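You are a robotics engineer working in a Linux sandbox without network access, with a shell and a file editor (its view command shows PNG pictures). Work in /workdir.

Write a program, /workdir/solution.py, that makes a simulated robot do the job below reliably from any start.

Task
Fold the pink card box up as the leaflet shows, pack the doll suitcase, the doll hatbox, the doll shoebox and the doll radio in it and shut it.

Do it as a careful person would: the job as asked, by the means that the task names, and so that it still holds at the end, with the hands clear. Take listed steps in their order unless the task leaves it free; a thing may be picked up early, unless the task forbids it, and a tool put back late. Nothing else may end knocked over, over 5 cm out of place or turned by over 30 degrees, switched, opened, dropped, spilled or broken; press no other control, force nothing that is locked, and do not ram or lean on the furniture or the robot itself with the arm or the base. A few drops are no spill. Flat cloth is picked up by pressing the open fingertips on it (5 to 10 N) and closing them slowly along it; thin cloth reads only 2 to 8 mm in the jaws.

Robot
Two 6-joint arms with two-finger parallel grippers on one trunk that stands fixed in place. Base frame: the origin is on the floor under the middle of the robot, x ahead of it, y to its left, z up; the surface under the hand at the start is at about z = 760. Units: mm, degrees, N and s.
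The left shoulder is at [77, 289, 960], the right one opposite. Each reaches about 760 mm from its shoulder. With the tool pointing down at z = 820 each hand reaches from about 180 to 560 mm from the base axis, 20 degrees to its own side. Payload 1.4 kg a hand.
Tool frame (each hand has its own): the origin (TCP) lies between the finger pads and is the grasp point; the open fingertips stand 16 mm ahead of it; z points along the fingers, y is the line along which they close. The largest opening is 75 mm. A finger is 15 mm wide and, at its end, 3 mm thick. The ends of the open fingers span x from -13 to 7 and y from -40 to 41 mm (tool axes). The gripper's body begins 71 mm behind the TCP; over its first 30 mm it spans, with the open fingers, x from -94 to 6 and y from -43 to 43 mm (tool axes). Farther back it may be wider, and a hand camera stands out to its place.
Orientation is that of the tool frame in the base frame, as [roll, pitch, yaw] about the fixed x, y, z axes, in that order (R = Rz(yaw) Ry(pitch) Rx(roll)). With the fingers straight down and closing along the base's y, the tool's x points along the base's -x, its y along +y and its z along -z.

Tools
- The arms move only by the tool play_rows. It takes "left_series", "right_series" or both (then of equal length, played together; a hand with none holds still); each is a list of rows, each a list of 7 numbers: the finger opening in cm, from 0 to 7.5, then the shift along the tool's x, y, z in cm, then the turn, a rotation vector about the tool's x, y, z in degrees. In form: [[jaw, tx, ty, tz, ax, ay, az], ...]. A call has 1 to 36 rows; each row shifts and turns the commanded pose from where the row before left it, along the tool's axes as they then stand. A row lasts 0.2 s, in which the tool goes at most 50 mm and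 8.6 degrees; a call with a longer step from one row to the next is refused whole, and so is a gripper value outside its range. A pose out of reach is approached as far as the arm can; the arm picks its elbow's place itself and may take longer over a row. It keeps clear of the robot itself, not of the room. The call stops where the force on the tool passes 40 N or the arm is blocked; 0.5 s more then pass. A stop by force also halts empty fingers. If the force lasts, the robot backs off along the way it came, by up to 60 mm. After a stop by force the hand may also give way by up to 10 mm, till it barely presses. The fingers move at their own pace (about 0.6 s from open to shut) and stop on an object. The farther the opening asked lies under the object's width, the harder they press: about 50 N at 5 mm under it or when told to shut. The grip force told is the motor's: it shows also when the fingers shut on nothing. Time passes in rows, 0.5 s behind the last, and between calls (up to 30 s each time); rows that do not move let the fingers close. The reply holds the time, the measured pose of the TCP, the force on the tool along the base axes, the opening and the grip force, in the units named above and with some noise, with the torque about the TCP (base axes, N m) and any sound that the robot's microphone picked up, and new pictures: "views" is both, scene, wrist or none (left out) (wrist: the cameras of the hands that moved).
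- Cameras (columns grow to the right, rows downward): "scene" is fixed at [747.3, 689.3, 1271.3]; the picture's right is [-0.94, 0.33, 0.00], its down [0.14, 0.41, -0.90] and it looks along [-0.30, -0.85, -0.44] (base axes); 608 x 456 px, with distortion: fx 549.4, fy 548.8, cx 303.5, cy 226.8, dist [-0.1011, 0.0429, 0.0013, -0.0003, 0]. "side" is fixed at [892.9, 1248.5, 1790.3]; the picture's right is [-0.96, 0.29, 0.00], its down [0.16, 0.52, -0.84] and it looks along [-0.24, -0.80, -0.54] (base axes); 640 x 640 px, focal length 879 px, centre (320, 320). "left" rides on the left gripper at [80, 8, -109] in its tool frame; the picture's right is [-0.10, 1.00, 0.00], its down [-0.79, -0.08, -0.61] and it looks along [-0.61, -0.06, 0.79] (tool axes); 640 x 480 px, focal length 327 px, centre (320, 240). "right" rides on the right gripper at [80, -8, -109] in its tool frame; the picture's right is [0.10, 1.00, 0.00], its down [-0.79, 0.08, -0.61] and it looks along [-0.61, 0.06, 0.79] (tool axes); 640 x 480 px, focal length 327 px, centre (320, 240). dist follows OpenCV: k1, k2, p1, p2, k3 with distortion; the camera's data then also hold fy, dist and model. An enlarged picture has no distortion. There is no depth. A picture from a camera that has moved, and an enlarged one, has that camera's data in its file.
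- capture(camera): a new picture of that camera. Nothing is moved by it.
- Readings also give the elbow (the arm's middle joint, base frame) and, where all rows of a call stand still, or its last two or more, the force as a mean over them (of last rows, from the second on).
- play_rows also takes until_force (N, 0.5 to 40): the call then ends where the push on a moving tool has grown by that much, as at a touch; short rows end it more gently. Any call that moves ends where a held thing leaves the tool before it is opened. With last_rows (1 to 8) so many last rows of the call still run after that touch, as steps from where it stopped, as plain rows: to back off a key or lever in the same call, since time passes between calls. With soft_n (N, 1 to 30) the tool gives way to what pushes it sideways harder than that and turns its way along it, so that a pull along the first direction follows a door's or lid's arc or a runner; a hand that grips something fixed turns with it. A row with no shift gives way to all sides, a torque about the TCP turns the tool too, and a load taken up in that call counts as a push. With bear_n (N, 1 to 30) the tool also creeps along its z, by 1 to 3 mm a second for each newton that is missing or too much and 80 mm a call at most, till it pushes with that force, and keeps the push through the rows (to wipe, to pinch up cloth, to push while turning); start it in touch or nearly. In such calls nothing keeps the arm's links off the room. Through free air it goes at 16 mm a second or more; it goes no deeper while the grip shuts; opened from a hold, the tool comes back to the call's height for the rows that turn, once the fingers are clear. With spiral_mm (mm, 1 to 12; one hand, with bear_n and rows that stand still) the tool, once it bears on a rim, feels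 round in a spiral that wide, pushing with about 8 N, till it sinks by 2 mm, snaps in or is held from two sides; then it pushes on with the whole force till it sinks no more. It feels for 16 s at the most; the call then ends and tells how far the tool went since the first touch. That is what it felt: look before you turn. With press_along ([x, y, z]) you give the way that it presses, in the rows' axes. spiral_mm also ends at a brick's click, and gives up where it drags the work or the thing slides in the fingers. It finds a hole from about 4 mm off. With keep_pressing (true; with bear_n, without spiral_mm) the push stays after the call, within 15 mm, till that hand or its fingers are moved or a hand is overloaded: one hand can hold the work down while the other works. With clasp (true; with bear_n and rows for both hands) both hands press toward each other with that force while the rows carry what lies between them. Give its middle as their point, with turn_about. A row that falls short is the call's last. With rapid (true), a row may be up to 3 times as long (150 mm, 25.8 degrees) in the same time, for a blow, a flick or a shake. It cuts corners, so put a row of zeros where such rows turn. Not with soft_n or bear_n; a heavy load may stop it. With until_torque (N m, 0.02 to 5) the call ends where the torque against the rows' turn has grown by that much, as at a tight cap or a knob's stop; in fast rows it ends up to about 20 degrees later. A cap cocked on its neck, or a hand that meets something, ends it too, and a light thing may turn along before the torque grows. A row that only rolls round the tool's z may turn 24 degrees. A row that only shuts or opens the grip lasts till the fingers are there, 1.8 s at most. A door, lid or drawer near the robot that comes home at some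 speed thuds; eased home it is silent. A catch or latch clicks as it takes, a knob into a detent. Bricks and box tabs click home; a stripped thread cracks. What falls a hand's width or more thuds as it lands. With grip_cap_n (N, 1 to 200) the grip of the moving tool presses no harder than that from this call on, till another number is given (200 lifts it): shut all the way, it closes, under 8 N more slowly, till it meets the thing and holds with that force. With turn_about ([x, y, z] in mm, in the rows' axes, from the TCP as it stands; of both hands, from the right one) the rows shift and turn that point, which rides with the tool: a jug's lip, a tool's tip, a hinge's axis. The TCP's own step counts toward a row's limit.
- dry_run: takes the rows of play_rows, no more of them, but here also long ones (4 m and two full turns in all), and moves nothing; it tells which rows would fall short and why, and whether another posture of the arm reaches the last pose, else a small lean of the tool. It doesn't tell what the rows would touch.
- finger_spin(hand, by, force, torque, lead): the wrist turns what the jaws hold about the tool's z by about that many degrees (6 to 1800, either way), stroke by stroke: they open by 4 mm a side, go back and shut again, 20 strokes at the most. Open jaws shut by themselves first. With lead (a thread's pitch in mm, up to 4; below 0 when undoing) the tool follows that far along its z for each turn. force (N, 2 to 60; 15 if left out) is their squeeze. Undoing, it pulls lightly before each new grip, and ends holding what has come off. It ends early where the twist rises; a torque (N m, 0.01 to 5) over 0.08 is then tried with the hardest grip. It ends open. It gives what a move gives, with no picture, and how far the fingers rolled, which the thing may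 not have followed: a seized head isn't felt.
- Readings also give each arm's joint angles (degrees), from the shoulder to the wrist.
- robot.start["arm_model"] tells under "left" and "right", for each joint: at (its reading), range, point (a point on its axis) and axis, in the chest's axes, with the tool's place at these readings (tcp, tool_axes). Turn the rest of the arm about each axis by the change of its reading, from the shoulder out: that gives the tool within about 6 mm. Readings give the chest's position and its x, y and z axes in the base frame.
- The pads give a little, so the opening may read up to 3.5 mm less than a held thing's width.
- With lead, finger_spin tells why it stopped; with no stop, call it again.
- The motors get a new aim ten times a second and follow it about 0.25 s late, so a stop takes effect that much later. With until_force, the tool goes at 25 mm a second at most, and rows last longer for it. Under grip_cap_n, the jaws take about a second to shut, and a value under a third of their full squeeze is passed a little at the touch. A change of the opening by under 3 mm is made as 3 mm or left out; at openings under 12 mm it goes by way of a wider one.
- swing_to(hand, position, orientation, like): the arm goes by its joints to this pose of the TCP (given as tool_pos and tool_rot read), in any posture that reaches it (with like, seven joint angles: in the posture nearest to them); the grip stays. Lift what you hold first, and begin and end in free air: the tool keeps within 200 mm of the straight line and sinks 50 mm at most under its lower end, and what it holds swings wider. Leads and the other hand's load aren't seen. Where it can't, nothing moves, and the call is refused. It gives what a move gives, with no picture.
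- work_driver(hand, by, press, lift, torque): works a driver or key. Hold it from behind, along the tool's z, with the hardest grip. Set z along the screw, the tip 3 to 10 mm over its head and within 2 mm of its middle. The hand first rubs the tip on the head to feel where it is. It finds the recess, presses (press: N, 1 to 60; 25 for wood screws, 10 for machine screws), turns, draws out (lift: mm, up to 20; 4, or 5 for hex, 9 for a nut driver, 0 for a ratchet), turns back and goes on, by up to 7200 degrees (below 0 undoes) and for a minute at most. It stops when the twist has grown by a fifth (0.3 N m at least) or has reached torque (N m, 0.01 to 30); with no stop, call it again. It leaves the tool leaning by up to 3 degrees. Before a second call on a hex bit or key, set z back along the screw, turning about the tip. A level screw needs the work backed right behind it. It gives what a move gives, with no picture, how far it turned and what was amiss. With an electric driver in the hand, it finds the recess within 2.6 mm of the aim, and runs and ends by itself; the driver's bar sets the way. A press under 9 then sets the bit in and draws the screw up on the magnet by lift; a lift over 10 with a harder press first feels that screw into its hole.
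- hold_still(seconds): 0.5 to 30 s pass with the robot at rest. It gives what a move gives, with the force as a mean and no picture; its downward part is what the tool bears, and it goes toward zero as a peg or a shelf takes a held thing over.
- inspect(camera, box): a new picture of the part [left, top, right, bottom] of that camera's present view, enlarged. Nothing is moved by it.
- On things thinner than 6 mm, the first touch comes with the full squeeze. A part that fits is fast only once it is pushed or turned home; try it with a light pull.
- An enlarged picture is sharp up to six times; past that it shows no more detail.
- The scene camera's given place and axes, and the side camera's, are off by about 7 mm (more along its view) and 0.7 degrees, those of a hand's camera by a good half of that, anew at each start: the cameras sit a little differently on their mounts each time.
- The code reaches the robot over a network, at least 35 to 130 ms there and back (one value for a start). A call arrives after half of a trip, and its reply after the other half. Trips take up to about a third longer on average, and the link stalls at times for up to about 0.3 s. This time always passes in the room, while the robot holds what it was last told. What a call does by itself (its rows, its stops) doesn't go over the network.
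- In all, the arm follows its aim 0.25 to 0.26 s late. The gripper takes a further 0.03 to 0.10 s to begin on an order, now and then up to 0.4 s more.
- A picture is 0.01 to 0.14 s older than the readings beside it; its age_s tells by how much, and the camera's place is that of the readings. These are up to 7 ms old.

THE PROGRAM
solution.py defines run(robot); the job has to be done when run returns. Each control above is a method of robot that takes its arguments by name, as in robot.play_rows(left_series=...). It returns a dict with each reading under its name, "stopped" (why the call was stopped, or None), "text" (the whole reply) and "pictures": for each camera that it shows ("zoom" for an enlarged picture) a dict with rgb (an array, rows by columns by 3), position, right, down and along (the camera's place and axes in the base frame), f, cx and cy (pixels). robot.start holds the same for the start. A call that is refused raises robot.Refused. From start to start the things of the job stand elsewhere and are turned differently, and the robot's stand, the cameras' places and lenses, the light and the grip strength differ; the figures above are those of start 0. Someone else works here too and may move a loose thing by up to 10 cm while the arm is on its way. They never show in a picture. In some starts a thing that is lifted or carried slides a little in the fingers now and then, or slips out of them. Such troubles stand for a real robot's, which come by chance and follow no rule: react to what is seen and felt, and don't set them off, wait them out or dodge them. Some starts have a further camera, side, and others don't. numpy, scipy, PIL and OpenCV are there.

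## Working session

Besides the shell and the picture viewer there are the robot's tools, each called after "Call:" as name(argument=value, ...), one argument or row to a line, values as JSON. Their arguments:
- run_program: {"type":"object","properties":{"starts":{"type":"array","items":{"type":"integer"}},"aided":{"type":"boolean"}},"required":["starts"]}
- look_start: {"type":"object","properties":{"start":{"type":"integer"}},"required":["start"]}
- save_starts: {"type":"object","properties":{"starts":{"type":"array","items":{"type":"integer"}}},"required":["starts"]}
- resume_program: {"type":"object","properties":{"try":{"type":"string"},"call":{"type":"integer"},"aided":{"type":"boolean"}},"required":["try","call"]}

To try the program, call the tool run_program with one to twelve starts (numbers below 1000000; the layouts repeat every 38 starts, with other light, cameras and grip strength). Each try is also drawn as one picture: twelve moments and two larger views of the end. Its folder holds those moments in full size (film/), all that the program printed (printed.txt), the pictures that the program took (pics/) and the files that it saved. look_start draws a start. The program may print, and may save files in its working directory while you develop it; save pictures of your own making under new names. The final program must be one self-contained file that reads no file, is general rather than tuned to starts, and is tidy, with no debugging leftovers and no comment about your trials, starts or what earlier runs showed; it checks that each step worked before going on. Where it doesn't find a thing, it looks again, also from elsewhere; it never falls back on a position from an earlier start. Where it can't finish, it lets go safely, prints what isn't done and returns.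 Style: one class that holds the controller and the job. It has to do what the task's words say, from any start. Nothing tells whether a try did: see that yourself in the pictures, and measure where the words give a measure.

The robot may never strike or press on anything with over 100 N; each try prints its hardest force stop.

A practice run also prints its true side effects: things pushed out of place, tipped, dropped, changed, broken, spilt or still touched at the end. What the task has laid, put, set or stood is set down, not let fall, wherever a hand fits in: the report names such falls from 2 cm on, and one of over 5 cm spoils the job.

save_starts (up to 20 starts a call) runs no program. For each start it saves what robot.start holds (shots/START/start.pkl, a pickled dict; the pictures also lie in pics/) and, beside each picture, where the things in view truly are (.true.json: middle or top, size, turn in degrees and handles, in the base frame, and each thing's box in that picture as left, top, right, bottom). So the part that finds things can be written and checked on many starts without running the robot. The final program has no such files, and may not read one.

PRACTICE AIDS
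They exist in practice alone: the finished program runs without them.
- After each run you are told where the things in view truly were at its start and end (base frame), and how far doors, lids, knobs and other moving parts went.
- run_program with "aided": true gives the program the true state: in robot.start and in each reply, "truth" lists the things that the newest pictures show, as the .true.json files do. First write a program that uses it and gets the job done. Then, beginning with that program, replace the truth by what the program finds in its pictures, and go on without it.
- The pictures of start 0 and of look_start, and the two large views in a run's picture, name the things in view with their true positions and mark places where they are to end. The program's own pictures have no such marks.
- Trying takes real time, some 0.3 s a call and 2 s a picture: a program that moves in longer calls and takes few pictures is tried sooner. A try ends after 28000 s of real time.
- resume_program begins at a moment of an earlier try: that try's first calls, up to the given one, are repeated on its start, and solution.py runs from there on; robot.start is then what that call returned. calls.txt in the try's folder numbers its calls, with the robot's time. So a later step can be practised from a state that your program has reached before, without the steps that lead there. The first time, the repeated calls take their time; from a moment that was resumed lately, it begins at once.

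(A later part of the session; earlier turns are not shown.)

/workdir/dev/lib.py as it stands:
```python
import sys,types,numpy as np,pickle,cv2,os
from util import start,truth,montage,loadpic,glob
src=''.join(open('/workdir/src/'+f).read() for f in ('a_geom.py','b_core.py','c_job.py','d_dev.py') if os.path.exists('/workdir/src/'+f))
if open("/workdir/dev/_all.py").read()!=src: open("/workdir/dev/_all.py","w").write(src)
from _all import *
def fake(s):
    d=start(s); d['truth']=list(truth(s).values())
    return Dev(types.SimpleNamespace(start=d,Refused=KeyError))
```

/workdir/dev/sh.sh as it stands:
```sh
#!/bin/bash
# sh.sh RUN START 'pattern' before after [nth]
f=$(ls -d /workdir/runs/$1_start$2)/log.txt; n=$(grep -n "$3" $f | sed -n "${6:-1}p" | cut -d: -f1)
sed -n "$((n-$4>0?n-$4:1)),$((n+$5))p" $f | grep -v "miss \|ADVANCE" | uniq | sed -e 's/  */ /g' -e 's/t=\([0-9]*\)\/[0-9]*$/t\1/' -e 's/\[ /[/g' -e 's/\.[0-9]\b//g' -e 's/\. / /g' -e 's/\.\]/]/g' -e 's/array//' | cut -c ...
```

View /workdir/runs/089_start261/film.png

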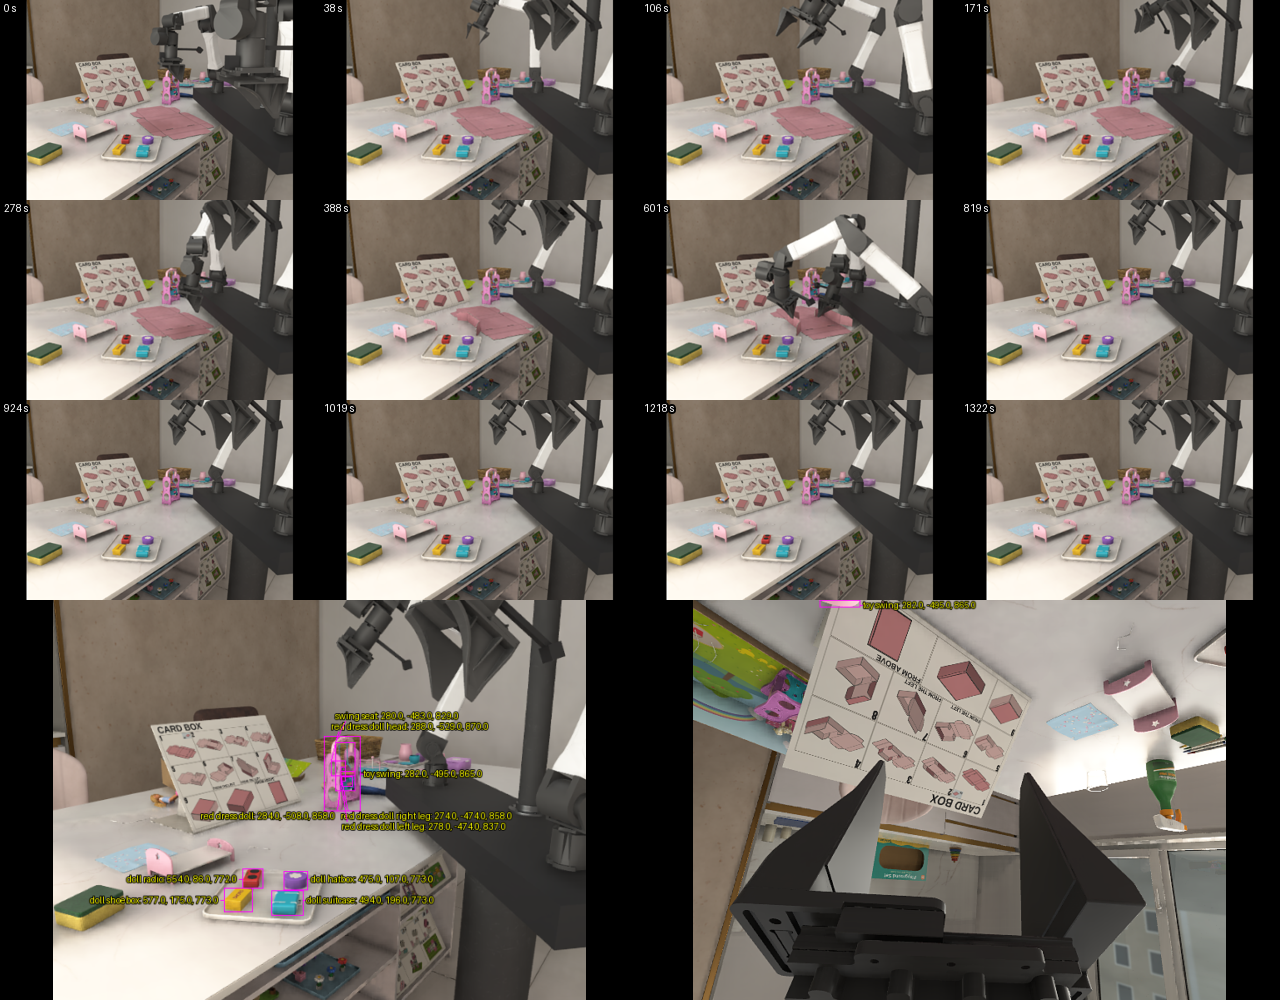

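```bash
cd /workdir; dev/sh.sh 089 261 'STEP front ajar' 62 4; cat dev/v1.py; cat dev/lk.py | head -30
```

```text
329 r fold_ear tip [-96 34 69] err [-0 1 -1] F [0 0 -1] w 12 sideL=87 rearL=93 t514
 look 14 n3 q54 ['rearL'] off [0 -0 0] rearL:90/93 
 vantage ['rearL']
 look 15 n4 q54 off [0 -0 0] rearL:92/93 
 STEP rearR
 chose right q [-7 0 158 14 73 60] lean 17 at [141 99 32] hold (([-38, -40, 19]), 13) 1s
337 l unpin tip [19 1 31] err [-0 -2 -3] F [-0 -0 -1 ] w 0 t526
 look 16 n4 q55 off [0 -0 0] 
349 l lead tip [-36 -45 12] err [0 -2 0] F [0 0 0] w 0 t543
351 l pin tip [-36 -46 -1] err [0 -5 -3] F [1 -0 17] w 0 t545
353 r fold_ear tip [140 93 16] err [1 -3 -2 ] F [0 1 0] w 0 t547
355 r fold_ear tip [95 36 33] err [-4 2 -1] F [-2 1 0] w 7 sideR=89 rearR=172 t554
357 r fold_ear tip [94 35 70] err [-1 2 -0] F [0 0 -1] w 11 sideR=86 rearR=93 t556
 look 17 n3 q54 ['rearR'] off [0 -0 0] rearR:93/93 
 vantage ['rearR']
 look 18 n4 q54 off [0 -0 0] rearR:93/93 
 STEP earL
 chose left q [25 53 68 47 61 -11] lean 28 at [-147 -91 41] hold (([22, -11, 18]), 22) 2s
367 l unpin tip [-37 -43 33] err [0 -2 -1] F [-0 1 -1] w 0 t578
 look 19 n4 q54 off [0 -0 0] 
381 r lead tip [20 -6 10] err [1 -0 -1] F [0 -1 0] w 0 t605
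383 r pin tip [24 -3 1] err [7 1 -1] F [3 -0 25 ] w 0 t608
385 l fold_ear tip [-143 -86 28] err [0 -1 -0] F [-1 0 0] w 0 t609
387 l fold_ear tip [-96 -38 38 ] err [2 -6 2] F [2 -4 0] w 7 front=0 sideL=90 earL=172 t617
389 l fold_ear tip [-90 -35 67] err [-1 -3 -4 ] F [0 0 -0] w 11 sideL=91 earL=94 t620
 look 20 n3 q54 off [0 -0 0] earL:93/93 
 STEP earR
394 r unpin tip [17 -4 35 ] err [0 -0 -0] F [-0 0 -2] w 0 t627
 slide from [344 -105 199 ] to [371 -127 209 ] tilt 0 in 2
 chose right q [35 48 78 53 89 -71] lean 1 at [-96 4 35 ] hold None 0s
 look 21 n4 q55 off [0 -0 0] 
404 r haul tip [-96 3 19] err [0 -1 -0] F [0 0 -0] w 36 t647
406 r lead tip [-96 4 20] err [-0 -1 0] F [1 1 -0] w 36 t648
410 r haul tip [-97 3 20] err [-1 -2 0] F [-1 -1 1] w 2 t651
 likeness 0 1
413 r haul tip [-112 15 20] err [0 -3 1] F [1 0 0] w 2 box [367 -123 -152] t653
 likeness 0 0.99
416 r lead tip [-113 16 20] err [-0 -2 1] F [-0 -0 -0] w 2 t654
418 r haul tip [-113 17 20] err [-0 -2 1] F [-0 -0 -0] w 2 t655
421 r let_go tip [-95 5 61] err [-0 -1 -3] F [-0 0 -1] w 36 t658
 look 22 n4 q54 off [0 0 0] 
 STEP earR
 chose right q [41 11 136 37 87 94] lean 5 at [138 -92 43] hold (([-64, -95, 15]), 48) 1s
 look 23 n4 q53 off [0 0 0] 
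437 l lead tip [-70 -88 12] err [-1 -2 0] F [1 0 1] w 0 t682
439 l pin tip [-67 -95 -7] err [-0 -11 -9] F [-0 -1 18] w 0 t684
441 r fold_ear tip [140 -90 26] err [0 1 -1] F [-0 -0 1] w 0 t686
443 r fold_ear tip [95 -42 35] err [-3 -10 0] F [-3 -5 0] w 6 earR=172 box [372 -125 -150] t693
445 r fold_ear tip [89 -34 71] err [-0 -2 0] F [-0 0 -1] w 12 sideR=88 earR=93 t696
 look 24 n3 q54 off [0 -0 0] earR:93/93 
 STEP front ajar
 chose right q [21 52 71 61 64 -98] lean 25 at [-96 29 35 ] hold (([-9, -93, 19]), 31) 2s
450 l unpin tip [-69 -88 34] err [-1 -3 -0] F [-0 -0 -1] w 0 t703
 !! 452 ['heard: thud']
 look 25 n4 q-139 ['front'] off [-135 -54 37] front:83/-0 box [393 336 -148]
from off import *
ims=[]
for a in sys.argv[2:]:
    s,call=map(int,a.split(':')); c=real(sys.argv[1],s,call); ims.append(draw(c))
montage(ims,2,'/workdir/m1.png')
from lib import *
import sys
def folder(run,s): return glob.glob(f'/workdir/runs/{run}*_start{s}')[0]
def load(path):
    d=pickle.load(open(path,'rb'))
    for p in d['pics']:
        p['rgb']=cv2.imdecode(p['rgb'],1); p['image']=np.float32(cv2.GaussianBlur(p['rgb'].astype(np.float32),(0,0),.6)/d['white'][p['name']])
    return d
_c=None
def job(d):
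    global _c
    if _c is None: _c=BoxJob(types.SimpleNamespace(start=start(0)))
    c=_c; c.x=d['x'].copy(); c.P=d['P'].copy(); c.random=np.random.default_rng(0); c.items=dict(d.get('items',{})); c.bent=set(d.get('bent',NAMES)); return c
def overlay(c,p,x=None,z=1.3):
    x=c.x if x is None else x
    im=cv2.resize(p['rgb'],None,fx=z,fy=z,interpolation=cv2.INTER_CUBIC); axes,eye=c.camera(p,x); fr=panel_frames(x[CREASES])
    def px(P):
        s=(P-eye)@axes; return np.int32(((project(p,s)+.5)*z-.5)*8),s[...,2]>20
    for k,n in enumerate(NAMES):
        o=PANELS[n][3]; o=np.concatenate([np.linspace(a,b,int(np.linalg.norm(b-a)/4)+2) for a,b in zip(o,np.roll(o,-1,0))])
        P=np.c_[o,0*o[:,0]+1.5]@fr[0][k].T+fr[1][k]; u,ok=px(P); ok&=~card_between(fr,eye,P,np.full(len(P),k),.98)
        for a in u[ok]: cv2.circle(im,a.tolist(),6,(0,255,0),-1,cv2.LINE_AA,3)
    for h in SIDE:
        pl,t=c.tool(h,p['joints'][h],x)
        for side in (1,-1):
            F=finger_points(side,p['openings'][h])@t.T+pl; u,ok=px(F)
            if ok.all():
                for j in (0,3): cv2.polylines(im,[np.ascontiguousarray(u[:,j])],False,(255,255,0),1,cv2.LINE_AA,3)
    return im
if __name__=='__main__':
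```

```bash
cd /workdir; grep -n "slide from\|thud\|STEP\|look " runs/089_start244/log.txt | awk '/slide from/{f=1} f' | cut -c1-170 | uniq -f2 | head -60
```

```text
136:   slide from [ 488.  -215.   254.9] to [ 486.8 -272.8  354.9] tilt 0 in 14
138:   look 23 n4 q52  off [-0.9  0.4 -0.6] 
162:   look 24 n4 q49  off [-1.1 -0.3 -0.8] 
164:      STEP rearL
166:   look 25 n4 q49  off [-1.2 -0.7 -0.9] rearL:-4/1 
173:   look 26 n3 q49 ['rearL'] off [-1.  -0.8 -0.8] rearL:90/10 
175:   look 27 n4 q52  off [-1.  -0.7 -0.8] rearL:10/10 
177:      STEP rearL
179:   look 28 n3 q53  off [-1.  -0.8 -0.8] 
183:   look 29 n3 q52 ['rearL'] off [-1.1 -0.7 -0.7] rearL:23/13 
185:   look 30 n4 q51  off [-1.1 -0.6 -0.6] rearL:12/13 
187:      STEP rearL
189:   look 31 n3 q53  off [-1.  -0.6 -0.6] 
193:   look 32 n3 q53 ['rearL'] off [-1.4 -0.5 -0.7] sideL:69/74 earL:86/93 rearL:93/90 
195:   look 33 n4 q51  off [-1.4  0.4 -0.7] rearL:91/90 
197:      STEP front ajar
201:   slide from [ 486.6 -271.4  354.8] to [ 521.3 -152.   550.3] tilt 0 in 39
203:   look 34 n4 q51  off [-1.4  0.4 -0.7] 
241:   look 35 n4 q55  off [ 0.8 -0.3 -0.6] 
243:      STEP front ajar
246:   look 36 n4 q53  off [ 0.7 -0.4 -0.6] 
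257:   look 37 n4 q-7 ['front'] off [12.  13.  -3.7] front:50/5 wingR:30/0 earL:86/92 
258:   !! 618 ['heard: thud']
259:   !! 620 ['heard: thud']
260:   look 38 n8 q-97 ['front'] off [ -41.3 -109.4  -50.6] front:55/2 top:8/-1 flap:15/1 sideR:120/78 rearR:92/11 wingR:30/0 sideL:120/75 earL:37/92 rearL:30/88 front=2 
261:   look 39 n14 q-126 ['front'] off [-166.4 -166.9   52.7] front:33/2 back:21/-1 sideR:106/78 earR:149/92 rearR:92/11 wingR:10/0 sideL:98/75 earL:175/92 wingL:29/1 
```

```bash
cd /workdir; dev/sh.sh 089 244 'look 35 ' 6 24; cat dev/off.py | head -70; ls runs/089_start244/at*.pkl runs/089_start261/at*.pkl | xargs -n1 basename | tr '\n' ' '
```

```text
571 r lead tip [-69 110 20] err [2 4 0] F [1 0 -0] w 2 t842
573 r lead tip [-70 108 20] err [3 4 1 ] F [2 2 1 ] w 2 box [517 -145 -168] t843
575 r haul tip [-70 107 21] err [3 5 0] F [0 2 1] w 2 t844
578 r let_go tip [96 -27 60] err [-2 -3 -1] F [0 0 -1] w 36 t847
 look 35 n4 q55 off [0 -0 -0] 
 STEP front ajar
 chose right q [9 33 104 40 60 -89] lean 27 at [96 28 35 ] hold (([-8, -96, 15]), 49) 2s
 look 36 n4 q53 off [0 -0 -0] 
594 l lead tip [-2 -89 12] err [2 -3 0] F [0 -1 1 ] w 0 t873
596 l lead tip [-5 -85 12] err [2 -2 0] F [1 -1 1] w 0 t874
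598 l pin tip [-4 -93 -5] err [2 -10 -7 ] F [4 -4 25] w 0 t876
600 r take tip [94 18 22] err [-2 -2 0] F [0 1 1] w 36 t879
603 r tip tip [97 -24 80] err [0 -2 -1] F [3 3 -2] w 2 front=46 back=-1 earR=92 earL=92 box [513 -125 -168] t884
605 r tip tip [95 19 21] err [-0 -1 -0] F [-0 -0 1] w 2 front=0 box [517 -146 -168] t887
608 r let_go tip [94 40 59] err [-2 -1 -2] F [0 0 -1 ] w 36 t890
610 l unpin tip [-3 -87 28] err [4 -4 -6] F [-0 0 -1] w 0 front=5 t893
 look 37 n4 q-7 ['front'] off [12 13 -3] front:50/5 wingR:30/0 earL:86/92 
 !! 618 ['heard: thud']
 !! 620 ['heard: thud']
 look 38 n8 q-97 ['front'] off [-41 -109 -50] front:55/2 top:8/-1 flap:15/1 sideR:120/78 rearR:92/11 wingR:30/0 sideL:120/75 earL:37/92 rearL:30/88 front=2 lid=-1 sideR=7
 look 39 n14 q-126 ['front'] off [-166 -166 52] front:33/2 back:21/-1 sideR:106/78 earR:149/92 rearR:92/11 wingR:10/0 sideL:98/75 earL:175/92 wingL:29/1 
"""offline dry run: ideal robot, no physics"""
from lib import *
import _all,sys,time,inspect,traceback
class Ideal:
    Refused=KeyError
    def __init__(s,st):
        s.start=st; s.q={h:np.array(st[h+'_joint angles'])[[0,1,3,4,5,6]] for h in SIDE}; s.w={h:75. for h in SIDE}; s.n=0; s.t=0; s.held={h:0 for h in SIDE}
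    def dry_run(s,**k): return {"text":"every row is in reach"}
    def play_rows(s,left_series=None,right_series=None,**k):
        r={'stopped':None,'text':''}; s.n+=1; s.t+=.6+.2*len(left_series or right_series)
        for h,rows in (('left',left_series),('right',right_series)):
            for row in rows or []:
                if row[0]*10>s.held[h]: s.held[h]=0
                s.w[h]=max(row[0]*10,s.held[h])
            s.q[h]=s.c.pending.get(h,s.c.goal[h])
            r[h+'_joint angles']=np.insert(s.q[h],2,0); r[h+'_grip_width']=s.w[h]; r[h+'_contact_force']=[0,0,0]
        return r
class Off(BoxJob):
    verbose=True
    def __init__(c,s):
        d=start(s); r=Ideal(d); super().__init__(r); r.c=c; c.s=s; c.log=[]
        t=truth(s)['pink card box']; c.x[BOX]=[*t['centre'][:2],t['yaw']]
        h,c.table,c.items=pickle.load(open(f'/workdir/dev/real/{s}.pkl' if os.path.exists(f'/workdir/dev/real/{s}.pkl') else f'/workdir/dev/maps/{s}.pkl','rb')); c.field=distance_field(h); c.h=c.heights=h; c.home=np.mean([p[:2] for p in c.items.values()],0)
        c.t0=time.time()
    def say(c,*a):
        c.log.append(' '.join(map(str,a)))
        if c.verbose: print(*a,flush=True)
    def trace(c,*a):
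        if a[0]=='STEP': c.step=a[1]
    def look_around(c):
        for h in SIDE: c.goal[h]=PARK; c.aim[h]=forward(h,PARK); c.robot.q[h]=PARK
        c.reply=c.robot.play_rows(left_series=[[7.5,0,0,0,0,0,0]])
    def look(c,**e):
        c.x[CREASES]=c.angles(**e); c.robot.t+=1
        if e: c.say(f'  {c.step}', 'ok', c.last, f't={c.robot.t:.0f} real {time.time()-c.t0:.0f}')
        if 'inner' in e: c.clicks=2
        if c.clicks>1: c.x[CREASES]=c.angles(**SEATED)
    def update(c,*a): return 1,[]
    def snapshots(c): return []
    def haul(c,hand,move,steps,tilt):
        c.follow(hand,move.places[1:],move.axes[1:],step=8); return len(move.places)-4
    def lid_seen(c): return 84 if inspect.stack()[1].function=='shut_lid' else 64
    def choose(c,moves):
        r=super().choose(moves); c.last=r[0]; return r
    def spot(c,*a,**k): return True
    pending={}
    def play(c,hand,goals,*a):
        c.pending={hand:np.reshape(goals,(-1,6))[-1]}; super().play(hand,goals,*a); c.pending={}
    def clamp(c,hand,jaw,force=200):
        f=inspect.stack()[1].frame.f_locals
        if jaw==0 and hasattr(f.get('move'),'width'): c.robot.held[hand]=f['move'].width
        return super().clamp(hand,jaw,force)
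    def rake(c,moves):
        m=moves[0]; p=c.items[m.item].copy(); super().rake(moves); c.items[m.item]=p+np.r_[m.way,0]; c.say('  rake ok',m.item,c.last)
    def carry(c,moves):
        super().carry(moves); c.say('  carried',moves[0].item,c.last, f't={c.robot.t:.0f} real {time.time()-c.t0:.0f}')
    def slide(c,poses,tilt):
        c.say("  slide from",c.x[BOX],"to",poses[-1],"tilt",tilt,'in',len(poses),f'real {time.time()-c.t0:.0f}'); super().slide(poses,tilt)
    def advance(c,groups):
        try: super().advance(groups)
        except Trouble as e: c.say('  TROUBLE',[s.name for s in groups[0]],e); c.nt=getattr(c,'nt',0)+1
        if getattr(c,'nt',0)>2: raise GivenUp('too many troubles')
def setang(c,**k): c.x[CREASES]=c.angles(**k)
def why(c):
    """print why variants fail"""
    def options(hand, move, count):
        r=BoxJob.options(c,hand,move,count)
        q,room=c.joints(hand,move.places,move.axes); ok=np.nonzero(room.min(1)>5)[0][:60]
        print('  opt',hand,len(r[0]),'reach',(room.min(1)>5).sum(),'/',len(room), 'best',r[2][:1])
        if len(r[0])<12 and len(ok):
at177.pkl at208.pkl at240.pkl at271.pkl at303.pkl at338.pkl at352.pkl at377.pkl at402.pkl at451.pkl at475.pkl at492.pkl at511.pkl at582.pkl at168.pkl at197.pkl at229.pkl at263.pkl at309.pkl at335.pkl at365.pkl at392.pkl at425.pkl at448.pkl 
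```

```bash
cd /workdir; grep -n "def \|^class " src/b_core.py | cut -c1-120 | tr '\n' ';' | cut -c1-3500; echo; sed -n '/def map_room/,/def gaps/p' src/b_core.py
```

```text
13:class GivenUp(Exception):;17:class Trouble(Exception):;21:class OutOfReach(Trouble):;25:class Stopped(Trouble):;29:class Moved(Trouble):;33:class BoxJob:;34:    def __init__(self, robot):;52:    def reading(self, hand):;55:    def opening(self, hand):;58:    def angle(self, name):;61:    def angles(self, **changes):;67:    def shape(self, anchor='base', **changes):;74:    def supposing(self, pose=None, **creases):;82:    def box_frame(self, x=None):;86:    def arm_frame(self, hand, x=None):;94:    def tool(self, hand, q=None, x=None):;101:    def point(self, hand, tip):;106:    def joints(self, hand, place, tool):;113:    def mount(self, hand, x):;117:    def camera(self, picture, x):;127:    def arm_balls(self, hand, q, opening):;137:    def shoot(self, name, box=None):;142:    def develop(self, name, picture):;150:    def arm_mask(self, picture, x):;170:    def view(self, picture):;177:    def card_cover(self, views, pose, angles):;180:    def find_box(self, pictures):;195:    def settle(self, poses, pictures):;212:    def find_items(self, names, pictures):;223:    def screened(self, view, place):;230:    def fit_item(self, name, views, pose, reach=45):;249:        def score(place):;259:    def find_wires(self, pictures):;269:    def map_room(self, pictures, wires):;300:    def edge_marks(self, picture, x, reach, mask):;323:    def edge_misses(self, picture, x, marks):;330:        def miss(p):;348:    def fit(self, picture, x, reaches, mask):;364:    def guesses(self, picture, mask, count):;375:    def study(self, picture, guesses=0):;389:    def study_fingers(self, hand, pictures):;394:            def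 pixel(x):;402:    def measure(self, miss, free, spread):;415:    def forget(self, which, spread):;419:    def doubt(self, which, spread):;424:    def card_gaps(self, centres, radii, frames, skip):;438:    def item_gap(self, name, points):;445:    def room_gaps(self, points):;450:    def gaps(self, hand, q, opening, frames=None, skip=(), other=None):;469:    def apart(self, hand, q, opening, other_q, other_opening):;477:    def beam_gap(self, hand, q):;483:    def clearance(self, hand, q, opening, **options):;486:    def raised(self, hand, q, opening, other):;494:    def way_between(self, hand, start, end, opening, margin, other, tries):;496:        def free(a, b):;523:    def rows(self, hand, goals, jaws, extra):;538:    def play(self, hand, goals, jaws, extra=0., resumes=3):;559:    def send(self, hand, rows, **options):;568:    def heed_stop(self):;575:    def stay(self, hand):;580:    def clamp(self, hand, jaw, force=200):;587:    def travel(self, hand, way, jaw):;604:    def aim_anew(self, hand):;615:    def push(self, hand, q, force, tip=(0, 0, 15)):;621:    def follow(self, hand, places, axes=None, jaws=None, forces=0., tip=(0, 0, 15), step=4):;640:    def leans(self, most=60, count=6000):;648:    def lookouts(self, hand, low, high, steep, count=60000):;659:    def in_sight(axes, eyes, points):;664:    def outlooks(self, count):;683:    def survey(self, count):;686:    def tiles(self, name):;694:    def calibrate(self, hand, count=4):;706:    def look_around(self):;730:    def card_shown(self, picture):;734:    def close_up(self, name):;743:    def edge_view(self, picture):;756:    def locate(self, views, panels):;770:    def scan(self, views, names, inertia):;800:    def update(self, pictures, names, others):;817:    def idle_hands(self):;821:    def snapshots(self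):;825:    def vantage(self, names, pictures):;854:    def gues

    def map_room(self, pictures, wires):
        """Finds the bare table top around the flat blank, and how high the things on it may reach."""
        views, blank = [self.view(picture) for picture in pictures], in_room(self.x[None, BOX], card_points(self.shape()))[0]
        layers, marks = [], []
        for view in views:
            light = np.log(cv2.GaussianBlur(view.image, (0, 0), .8) + 25)
            card = grown(view.card * card_colour(view.image), 4)
            busy = (np.linalg.norm(grown(light, 1) - grown(light, -1), axis=2) > .13) | (np.ptp(light, axis=2) > .22)
            layers.append(np.dstack([view.free, view.free * grown(busy & view.free & (card == 0), 9, -9, 2)]))
            grey = light.mean(2)
            seen, mark = np.moveaxis(lookup(view, np.dstack([view.free, grown(grey, 2) - grown(grey, -2)]), GROUND + 2 * Z), -1, 0)
            marks.append(np.ma.array(mark - np.percentile(mark[seen > .99], 30), mask=seen <= .99))
        heights, solid = 0, True
        for z in range(0, 280, 10):
            count = cv2.GaussianBlur(sum(lookup(view, layer, GROUND + z * Z) for view, layer in zip(views, layers)), (0, 0), 1)
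            solid = solid & (count[..., 1] > .7 * count[..., 0] - .3)
            heights = np.where(solid, 1.1 * z + 22, heights)
        card = np.zeros(heights.shape)
        card[cells(blank[:, :2])] = 1
        card = grown(card, 4, -4)
        heights = np.maximum(grown(heights * (card == 0), 4, -4) * grown(heights > 0, 4, -6, 2), 12 * grown(wires, 4)) * (card == 0)
        items = np.min([np.linalg.norm(GROUND[..., :2] - pose[:2], axis=-1) for pose in self.items.values()], 0)
        self.heights = np.min([heights, 12 + 4 * np.maximum(items - 80, 0), np.where(AFAR > 310, 330, 70)], 0)
        self.field = distance_field(self.heights)
        edges = np.ma.median(np.ma.array(marks), 0).filled(1)
        marked = (grown(ndimage.gaussian_filter(edges, .7) > .02, -1, 1) > 0) | (edges > .07)
        patches = ndimage.label(grown(~marked & (grown(card, 3) == 0), -2, 2))[0]
        beside = in_room(self.x[None, BOX], np.array([(x, y, 0) for x in (-180, 180) for y in range(-40, 260, 10)], float))[0]
        bare = np.isin(patches, patches[cells(beside[:, :2])]) & (patches > 0)
        self.table = inside((bare | (grown(card, 5) > 0)) & (heights == 0))

    def edge_marks(self, picture, x, reach, mask):
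        """Finds the card's cut edges near where the estimate x puts them."""
        *found, seen = edge_pixels(picture, *self.camera(picture, x), panel_frames(x[CREASES]), EDGES, mask == 0)
        if not seen.any():
            return None
        k, (flat, at, along, across) = EDGES[seen, 0].astype(int), (part[seen] for part in found)
        steps = np.arange(-reach - 4, reach + 4.01, .5)
        grid = at[:, None] + steps[:, None] * across[:, None]
        colour = sum(sample(picture['image'], grid + j * along[:, None]) for j in (-1, 0, 1)) / 3
        pink = colour[..., 0] - colour[..., 1]
        fall, inside = pink[:, 6:-10] - pink[:, 10:-6], pink[:, 2:-14]
        good = (inside > .14 * colour[:, 2:-14, 0]) & (inside > 14) & \
               (np.minimum(pink[:, 11:-5], pink[:, 13:-3]) < .72 * inside) & (sample(mask, grid)[:, 12:-4] == 0)
        score = np.where(good, fall / np.maximum(inside, 1), 0)
        peak = (score >= np.roll(score, 1, 1)) & (score > np.roll(score, -1, 1)) & (score > .16)
        peak[:, [0, -1]] = False
        weight = np.where(peak, np.minimum(score, .4) * np.exp(-.5 * (steps[8:-8] / (.8 * reach)) ** 2), 0)
        found, best = weight.max(1) > 0, np.clip(weight.argmax(1), 1, fall.shape[1] - 2)
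        a, b, c = (fall[np.arange(len(k)), best + j] for j in (-1, 0, 1))
        offset = steps[8:-8][best] + .5 * np.clip(.5 * (a - c) / np.minimum(a - 2 * b + c, -1e-6), -1, 1)
        return dict(panel=k[found], flat=flat[found], across=across[found], sought=k,
                    pixel=(at + offset[:, None] * across)[found])

    def edge_misses(self, picture, x, marks):
        """How far the estimate x misses the marks, in pixels, and how that changes with x."""
        axes, eye = self.camera(picture, x)
        turns, shifts = panel_frames(x[CREASES])
        k = marks['panel']
        points = apply(turns[k], marks['flat']) + shifts[k]

        def miss(p):
            return ((project(picture, (p - eye) @ axes) - marks['pixel']) * marks['across']).sum(1)

        misses = miss(points)
        slope = np.stack([miss(points + .01 * e) - misses for e in (X, Y, Z)], 1) / .01
        by_camera = -np.c_[slope, np.radians(np.cross(points - eye, slope))]
        name = picture['name']
        free = np.r_[BOX, ARM[name], PLAY] if name in SIDE else np.r_[BOX, FIXED[name]]
        J = np.zeros((len(k), len(x)))
        for i in free:
            moved_axes, moved_eye = self.camera(picture, x + .01 * (np.arange(len(x)) == i))
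            change = moved_axes @ axes.T
            J[:, i] = by_camera @ np.r_[moved_eye - eye, np.degrees(change[[2, 0, 1], [1, 2, 0]])] / .01
        for j, (_, point, axis, *_) in enumerate(PANELS.values()):
            swing = np.cross(turns[j] @ axis, points - turns[j] @ point - shifts[j])
            J[:, CREASES[j]] = np.radians((slope * swing).sum(1)) * CARRIED[k, j]
        return misses, J

    def fit(self, picture, x, reaches, mask):
        """Fits the estimate to a picture, beginning at x. Gives a score, the estimate, its information and the marks."""
        known = np.linalg.inv(self.P)
        for reach in reaches:
            marks = self.edge_marks(picture, x, reach, mask)
            if marks is None or len(marks['panel']) < 8:
                return -np.inf, x, known, None
            misses, J = self.edge_misses(picture, x, marks)
            for scale in np.maximum(.6, reach / np.array([3, 5, 7, 9])):
                weight = .25 / (1 + (misses / scale) ** 2) ** 2 / scale ** 2
                information = known + J.T * weight @ J
                step = -np.linalg.solve(information, J.T @ (weight * misses) + known @ (x - self.x))
                x, misses = x + step, misses + J @ step
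        marks['misses'] = misses
        return np.exp(-misses ** 2).sum() - (x - self.x) @ known @ (x - self.x), x, information, marks

    def guesses(self, picture, mask, count):
        """Those of many draws from the estimate's spread that put the card's edges nearest to a picture's."""
        turns, shifts = frames = self.shape()
        flat, _, _, across, seen = edge_pixels(picture, *self.camera(picture, self.x), frames, EDGES, mask == 0)
        k, edges = EDGES[seen, 0].astype(int), card_edges(picture['image'], 6) * (mask == 0)
        points = apply(turns[k], flat[seen]) + shifts[k]
        draws = self.random.multivariate_normal(self.x, 1.5 * self.P, 400)
        axes, eyes = map(np.array, zip(*(self.camera(picture, x) for x in draws)))
        scores = edge_strength(edges, project(picture, (points - eyes[:, None]) @ axes), across[seen]).sum(1)
        return list(draws[np.argsort(-scores)[:count]])

    def study(self, picture, guesses=0):
        """Takes a picture's edges into the estimate if enough of them fit, and tells how many did."""
        self.forget(PLAY, PLAY_SPREAD)
        self.x[PLAY] = 0
        mask = self.arm_mask(picture, self.x)
        starts = [self.x] + (self.guesses(picture, mask, guesses) if guesses else [])
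        reaches = (16, 10, 6, 3, 3) if guesses else (10, 6, 3, 3)
        score, x, information, marks = max((self.fit(picture, x, reaches, mask) for x in starts), key=lambda fit: fit[0])
        if marks is None or score < (.52 if guesses else .35) * len(marks['sought']):
            return 0
        self.shift_box(x[BOX])
        self.x, self.P = x, np.linalg.inv(information)
        return score

    def study_fingers(self, hand, pictures):
        """The open fingertips, which stay dark in all of a hand's own pictures, tell where its camera sits."""
        pictures = [picture for picture in pictures if picture['name'] == hand]
        bright = np.sort([picture['rgb'].max(2) for picture in pictures], 0)[-2]
        for side in (1, -1):
            def pixel(x):
                axes, place = self.mount(hand, x)
                return project(pictures[0], ([7, side * (pictures[0]['openings'][hand] / 2 + 1.3), 13.2] - place) @ axes)

            tip = fingertip(bright, pixel(0 * self.x) + [0, 4])
            if tip is not None:
                self.measure(lambda x: pixel(x) - tip, ARM[hand][6:12], .5)

    def measure(self, miss, free, spread):
        """Takes a measurement into the estimate, unless it is too unlikely."""
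        misses = np.atleast_1d(miss(self.x))
        J = np.zeros((len(misses), len(self.x)))
        for i in free:
            J[:, i] = (miss(self.x + .01 * (np.arange(len(self.x)) == i)) - misses) / .01
        expected = J @ self.P @ J.T + spread ** 2 * np.eye(len(misses))
        if misses @ np.linalg.solve(expected, misses) > 12 + 2 * len(misses):
            return False
        gain = self.P @ J.T @ np.linalg.inv(expected)
        self.x, self.P = self.x - gain @ misses, self.P - gain @ expected @ gain.T
        return True

    def forget(self, which, spread):
        self.P[which], self.P[:, which] = 0, 0
        self.P[which, which] = np.square(spread)

    def doubt(self, which, spread):
        self.P[which, which] += np.square(spread)

    # ------------------------------------------------------------ keeping clear

    def card_gaps(self, centres, radii, frames, skip):
        """The least distance of balls from the table and from each panel."""
        gaps = {'table': (centres[..., 2] - radii).min(-1)}
        columns, radii = np.moveaxis(centres, -1, 0).astype(np.float32, 'C'), np.float32(radii)
        for k, name in enumerate(NAMES):
            if name not in skip:
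                corners = PANELS[name][3] @ frames[0][k][:, :2].T + frames[1][k]
                middle, half = np.float32([(corners.max(0) + corners.min(0)) / 2, np.ptp(corners, axis=0) / 2 + 3])
                beyond = reduce(np.maximum, [abs(columns[i] - middle[i]) - half[i] for i in range(3)]) - radii
                near = beyond < 20
                beyond[near] = panel_gap(frames, name, centres[near]) - np.broadcast_to(radii, near.shape)[near]
                gaps[name] = beyond.min(-1)
        return gaps

    def item_gap(self, name, points):
        """About how far points of the base frame are from an item."""
        pose, size = self.items[name], np.array(ITEMS[name][0])
        x, y, z = np.moveaxis(abs((points - [*pose[:2], TABLE + pose[3] + size[2] / 2]) @ about(Z, pose[2])), -1, 0)
        beside = np.hypot(x, y) - size[0] / 2 if name == 'hatbox' else np.maximum(x - size[0] / 2, y - size[1] / 2)
        return np.maximum(beside, z - size[2] / 2)

    def room_gaps(self, points):
        """Distance of points of the base frame from the things around and the items that are still to be packed."""
        loose = [self.item_gap(name, points).clip(0) for name in self.items if not self.packed(name)]
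        return reduce(np.minimum, loose, self.field[cells(points)])

    def gaps(self, hand, q, opening, frames=None, skip=(), other=None):
```

```bash
cd /workdir/dev; sed -n '/^def real/,$p' off.py; ls ../runs/089_start240/at*.pkl ../runs/089_start248/at*.pkl | xargs -n1 basename | tr '\n' ' '; grep -n "def inside" -A4 ../src/a_geom.py; grep -n "thud" ../runs/089_start240/log.txt; cat lib.py | head -20
```

```text
def real(run,s,call):
    '''an ideal robot in the state that a real run had'''
    f=glob.glob(f'/workdir/runs/{run}*_start{s}')[0]; c=Off(s%38)
    c.__dict__.update(pickle.load(open(f'{f}/at{call:03d}.pkl','rb'))); c.__dict__.update(pickle.load(open(f'{f}/room.pkl','rb'))); c.h=c.heights=np.float32(c.heights); c.field=distance_field(c.h)
    c.robot.q=dict(c.goal); c.robot.w=dict(c.jaw); c.look_around=lambda:None
    c.reply=c.robot.play_rows(left_series=[[c.jaw['left']/10,0,0,0,0,0,0]]); return c
def whyway(c):
    def bring(ends,margin=10):
        try: return BoxJob.bring(c,ends,margin)
        except Trouble:
            for h,(q,j) in ends.items():
                for tag,qq,jj in (('start',c.reading(h),c.jaw[h]),('end',q,j)):
                    g=c.gaps(h,qq,max(j,c.jaw[h])); print('   way',h,tag,qq.round(),{k:round(float(v)) for k,v in g.items() if v<15})
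            raise
    c.bring=bring
if __name__=='__main__':
    for s in map(int,sys.argv[1:]):
        c=Off(s); print('== layout',s,c.x[BOX],flush=True)
        try: c.work()
        except Exception: print(traceback.format_exc()[-1200:])
        pickle.dump((c.x,c.items,c.log),open(f'/tmp/off{s}.pkl','wb'))
at1011.pkl at1052.pkl at1105.pkl at1143.pkl at1191.pkl at1211.pkl at1228.pkl at1247.pkl at1283.pkl at1336.pkl at1374.pkl at1447.pkl at1466.pkl at1472.pkl at1480.pkl at1509.pkl at1585.pkl at1670.pkl at1696.pkl at1716.pkl at174.pkl at1750.pkl at199.pkl at232.pkl at266.pkl at297.pkl at329.pkl at359.pkl at375.pkl at398.pkl at423.pkl at457.pkl at516.pkl at550.pkl at580.pkl at659.pkl at696.pkl at729.pkl at761.pkl at802.pkl at893.pkl at940.pkl at969.pkl at1013.pkl at1042.pkl at1057.pkl at1061.pkl at1065.pkl at1069.pkl at1073.pkl at1077.pkl at1081.pkl at1085.pkl at1089.pkl at1093.pkl at1097.pkl at1101.pkl at1105.pkl at1109.pkl at1113.pkl at1117.pkl at174.pkl at203.pkl at235.pkl at270.pkl at304.pkl at333.pkl at361.pkl at391.pkl at418.pkl at469.pkl at498.pkl at518.pkl at532.pkl at582.pkl at612.pkl at654.pkl at717.pkl at750.pkl at781.pkl at813.pkl at846.pkl at877.pkl at954.pkl 381:def inside(mask):
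382-    """How far each cell of the ground lies inside a mask."""
383-    return CELL * cv2.distanceTransform(np.uint8(mask), cv2.DIST_L2, 5).clip(0, 200)
384-
385-
1029:   !! 1930 ['heard: thud, thud']
import sys,types,numpy as np,pickle,cv2,os
from util import start,truth,montage,loadpic,glob
src=''.join(open('/workdir/src/'+f).read() for f in ('a_geom.py','b_core.py','c_job.py','d_dev.py') if os.path.exists('/workdir/src/'+f))
if open("/workdir/dev/_all.py").read()!=src: open("/workdir/dev/_all.py","w").write(src)
from _all import *
def fake(s):
    d=start(s); d['truth']=list(truth(s).values())
    return Dev(types.SimpleNamespace(start=d,Refused=KeyError))
```

```bash
cd /workdir/dev; grep -n "def draw" -A22 *.py | cut -d- -f3- | head -30; python v1.py 089 261:448 244:582 240:1750 248:1057 2>&1 | tail -3
```

```text
off.py:78:def draw(c,extra=()):
    im=cv2.applyColorMap(np.uint8(np.clip(c.h/330,0,1)*255),cv2.COLORMAP_TURBO)[...,::-1].copy(); im[c.table>0]=90; im[:36,73:247]//=2
    im=cv2.resize(im,None,fx=3,fy=3,interpolation=cv2.INTER_NEAREST)
    px=lambda p:np.int32(((p[...,:2]-CORNER[:2])/CELL*3+1)[...,::-1])
    for pose,col in [(c.x[BOX],(255,150,170)),*[(e,(0,255,0)) for e in extra]]:
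        fr=c.shape()
        for k,n in enumerate(NAMES):
            o=PANELS[n][3]@fr[0][k][:,:2].T+fr[1][k]; cv2.polylines(im,[px(in_room(np.array([pose]),o)[0])],True,col,1)
    for n,p in c.items.items(): cv2.polylines(im,[px(item_points(n,p))],True,(255,255,0),1)
    for h in SIDE: cv2.circle(im,px(arm_foot(h)).tolist(),5,(255,0,0),-1)
    im=im[570:0:-1,780:90:-1].copy(); cv2.putText(im,str(c.s),(2,22),0,.8,(255,255,255)); return im
def real(run,s,call):
    '''an ideal robot in the state that a real run had'''
    f=glob.glob(f'/workdir/runs/{run}*_start{s}')[0]; c=Off(s%38)
    c.__dict__.update(pickle.load(open(f'{f}/at{call:03d}.pkl','rb'))); c.__dict__.update(pickle.load(open(f'{f}/room.pkl','rb'))); c.h=c.heights=np.float32(c.heights); c.field=distance_field(c.h)
    c.robot.q=dict(c.goal); c.robot.w=dict(c.jaw); c.look_around=lambda:None
    c.reply=c.robot.play_rows(left_series=[[c.jaw['left']/10,0,0,0,0,0,0]]); return c
def whyway(c):
    def bring(ends,margin=10):
        try: return BoxJob.bring(c,ends,margin)
        except Trouble:
            for h,(q,j) in ends.items():
                for tag,qq,jj in (('start',c.reading(h),c.jaw[h]),('end',q,j)):
```

View /workdir/m1.png

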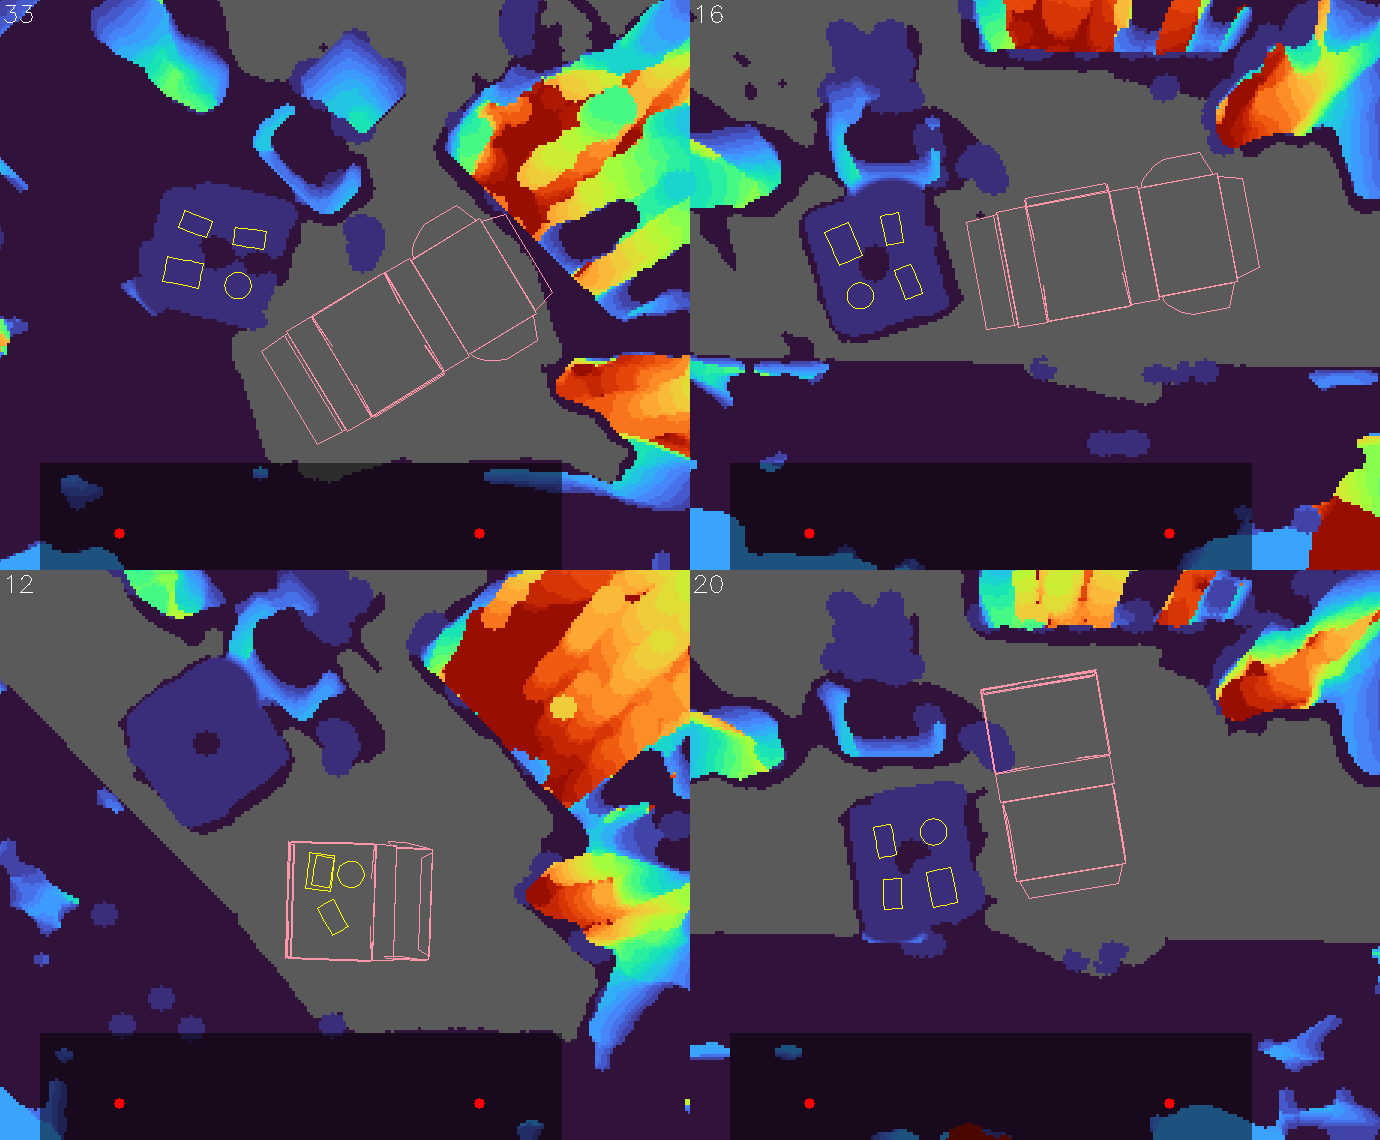

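```bash
cd /workdir/dev; python lk.py 089 244 37 2>&1 | tail -3; for f in ../runs/08[39]_start*/log.txt; do awk -v s=$(basename $(dirname $f)) '/chose/{lean=$0; sub(/.*\]\), /,"",lean); sub(/\).*/,"",lean)} / pin tip/{l=$0; gsub(/[][]/," ",l); split(l,a," "); if (a[7]<-3 ) print s, a[1], "lean",lean, "at",a[5],a[6],a[7],"err",a[9],a[10],a[11],"F",a[15]}' $f; done | sort -k8 -n | sort -n -k8,8 | head -30
```

```text
['set_ajar', 'advance'] ['front'] true [ 0.  5.  0.  0. -0. -0.  0. 90. 92. 93.  0. 75. 92. 89.  0.] sd [2.1 2.1 0.1]
left [ 1.2  1.1 -0.9 -4.1  1.2 -4.3  0.2 -1.4 -3.9 -0.4  0.1 -0.1 -6.2  3.   2.   0.1 -0.7]
right [-0.4  0.3 -0.8  3.6  1.6 -2.   2.5  4.1 -4.6 -0.2 -0.2  0.1 13.2  9.  -4.  -0.1  0. ]
083_start68 1229 lean 47 at 28.9 -156.3 -28.3 err 16.3 -90.5 -77.4 F 0.9
083_start67 244 lean 28 at -42.4 -57.6 -13.6 err 0.5 -13.9 -15.9 F 28.8
083_start60 256 lean 28 at -50.3 -19.2 -13.3 err 3.6 -14.9 -13.9 F 27.2
083_start74 222 lean 27 at -72.9 -39.7 -12.8 err -13.2 -8.2 -14.4 F 28.5
089_start243 259 lean 22 at -54.5 -25.5 -12.8 err -2.4 -13.9 -14.9 F 28.
089_start250 248 lean 23 at -11.4 -38. -12.7 err 4.6 -15.5 -12.8 F 28.1
089_start248 251 lean 39 at -16.2 -54.7 -11.7 err -3.1 -13.7 -13.1 F 26.4
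083_start72 762 lean 50 at -0.2 160.4 -11.2 err 2.2 -8.9 -14.7 F 19.4
083_start71 256 lean 24 at -36. 15.3 -11. err 9.1 -12.7 -13.6 F 27.9
089_start247 241 lean 22 at -56. -32. -10.5 err -0.8 -13.3 -11.9 F 28.2
083_start65 247 lean 19 at -44.2 -45.6 -10.4 err -6.4 -12.1 -12. F 29.7
083_start67 309 lean 40 at -113.7 -15.1 -10. err 0.5 -10.7 -11.6 F 20.6
083_start71 187 lean 24 at 22.8 -33.5 -9.6 err 2.2 -14. -12.5 F 28.7
089_start240 215 lean 45 at -33.9 -32.5 -9.2 err 5.1 -12.1 -10.7 F 29.4
083_start67 543 lean 46 at -26.5 62.5 -9. err -7.9 5.6 -10.9 F 20.3
089_start247 527 lean 48 at 3.1 -96.4 -8.9 err 9.8 -6.8 -10.7 F 21.3
083_start67 485 lean 42 at 19.3 -102.3 -8.5 err -3. -12.3 -10.7 F 19.6
083_start69 250 lean 23 at -37.7 -42.5 -8.5 err -1.7 -13. -9.7 F 28.6
089_start239 1049 lean 39 at -121.7 208.8 -8.4 err -13.6 1.1 -8.2 F 20.1
083_start67 215 lean 27 at -21.2 -12.3 -8.3 err 2.4 -13.8 -9.5 F 24.6
083_start70 184 lean 25 at 33.1 0.3 -8.3 err 14.8 -1.7 -10.9 F 28.
083_start68 553 lean 50 at 0.6 -55.1 -8.2 err 1.1 -13.7 -9.4 F 19.1
089_start237 329 lean 29 at -47.6 1.9 -8.2 err -10.7 -5.4 -9.9 F 30.6
089_start250 319 lean 47 at -47.9 -25.2 -8.2 err 0.1 -10.4 -9.7 F 19.9
083_start71 626 lean 48 at 33.5 176.5 -7.9 err -2.1 -8.1 -10.6 F 19.4
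083_start71 685 lean 43 at -36.4 148.5 -7.9 err 6. -8.9 -10.6 F 21.6
083_start72 893 lean 41 at 25.1 223.5 -7.9 err -3.7 12. -10.4 F 24.
089_start247 310 lean 44 at -0.5 -3.2 -7.9 err 6.9 -8.7 -10.5 F 20.7
089_start239 795 lean 46 at -7. 160.6 -7.8 err 7.7 -10. -7.3 F 19.4
089_start243 484 lean 50 at -6.9 -97.9 -7.8 err 9.4 -9.8 -9. F 22.1
```

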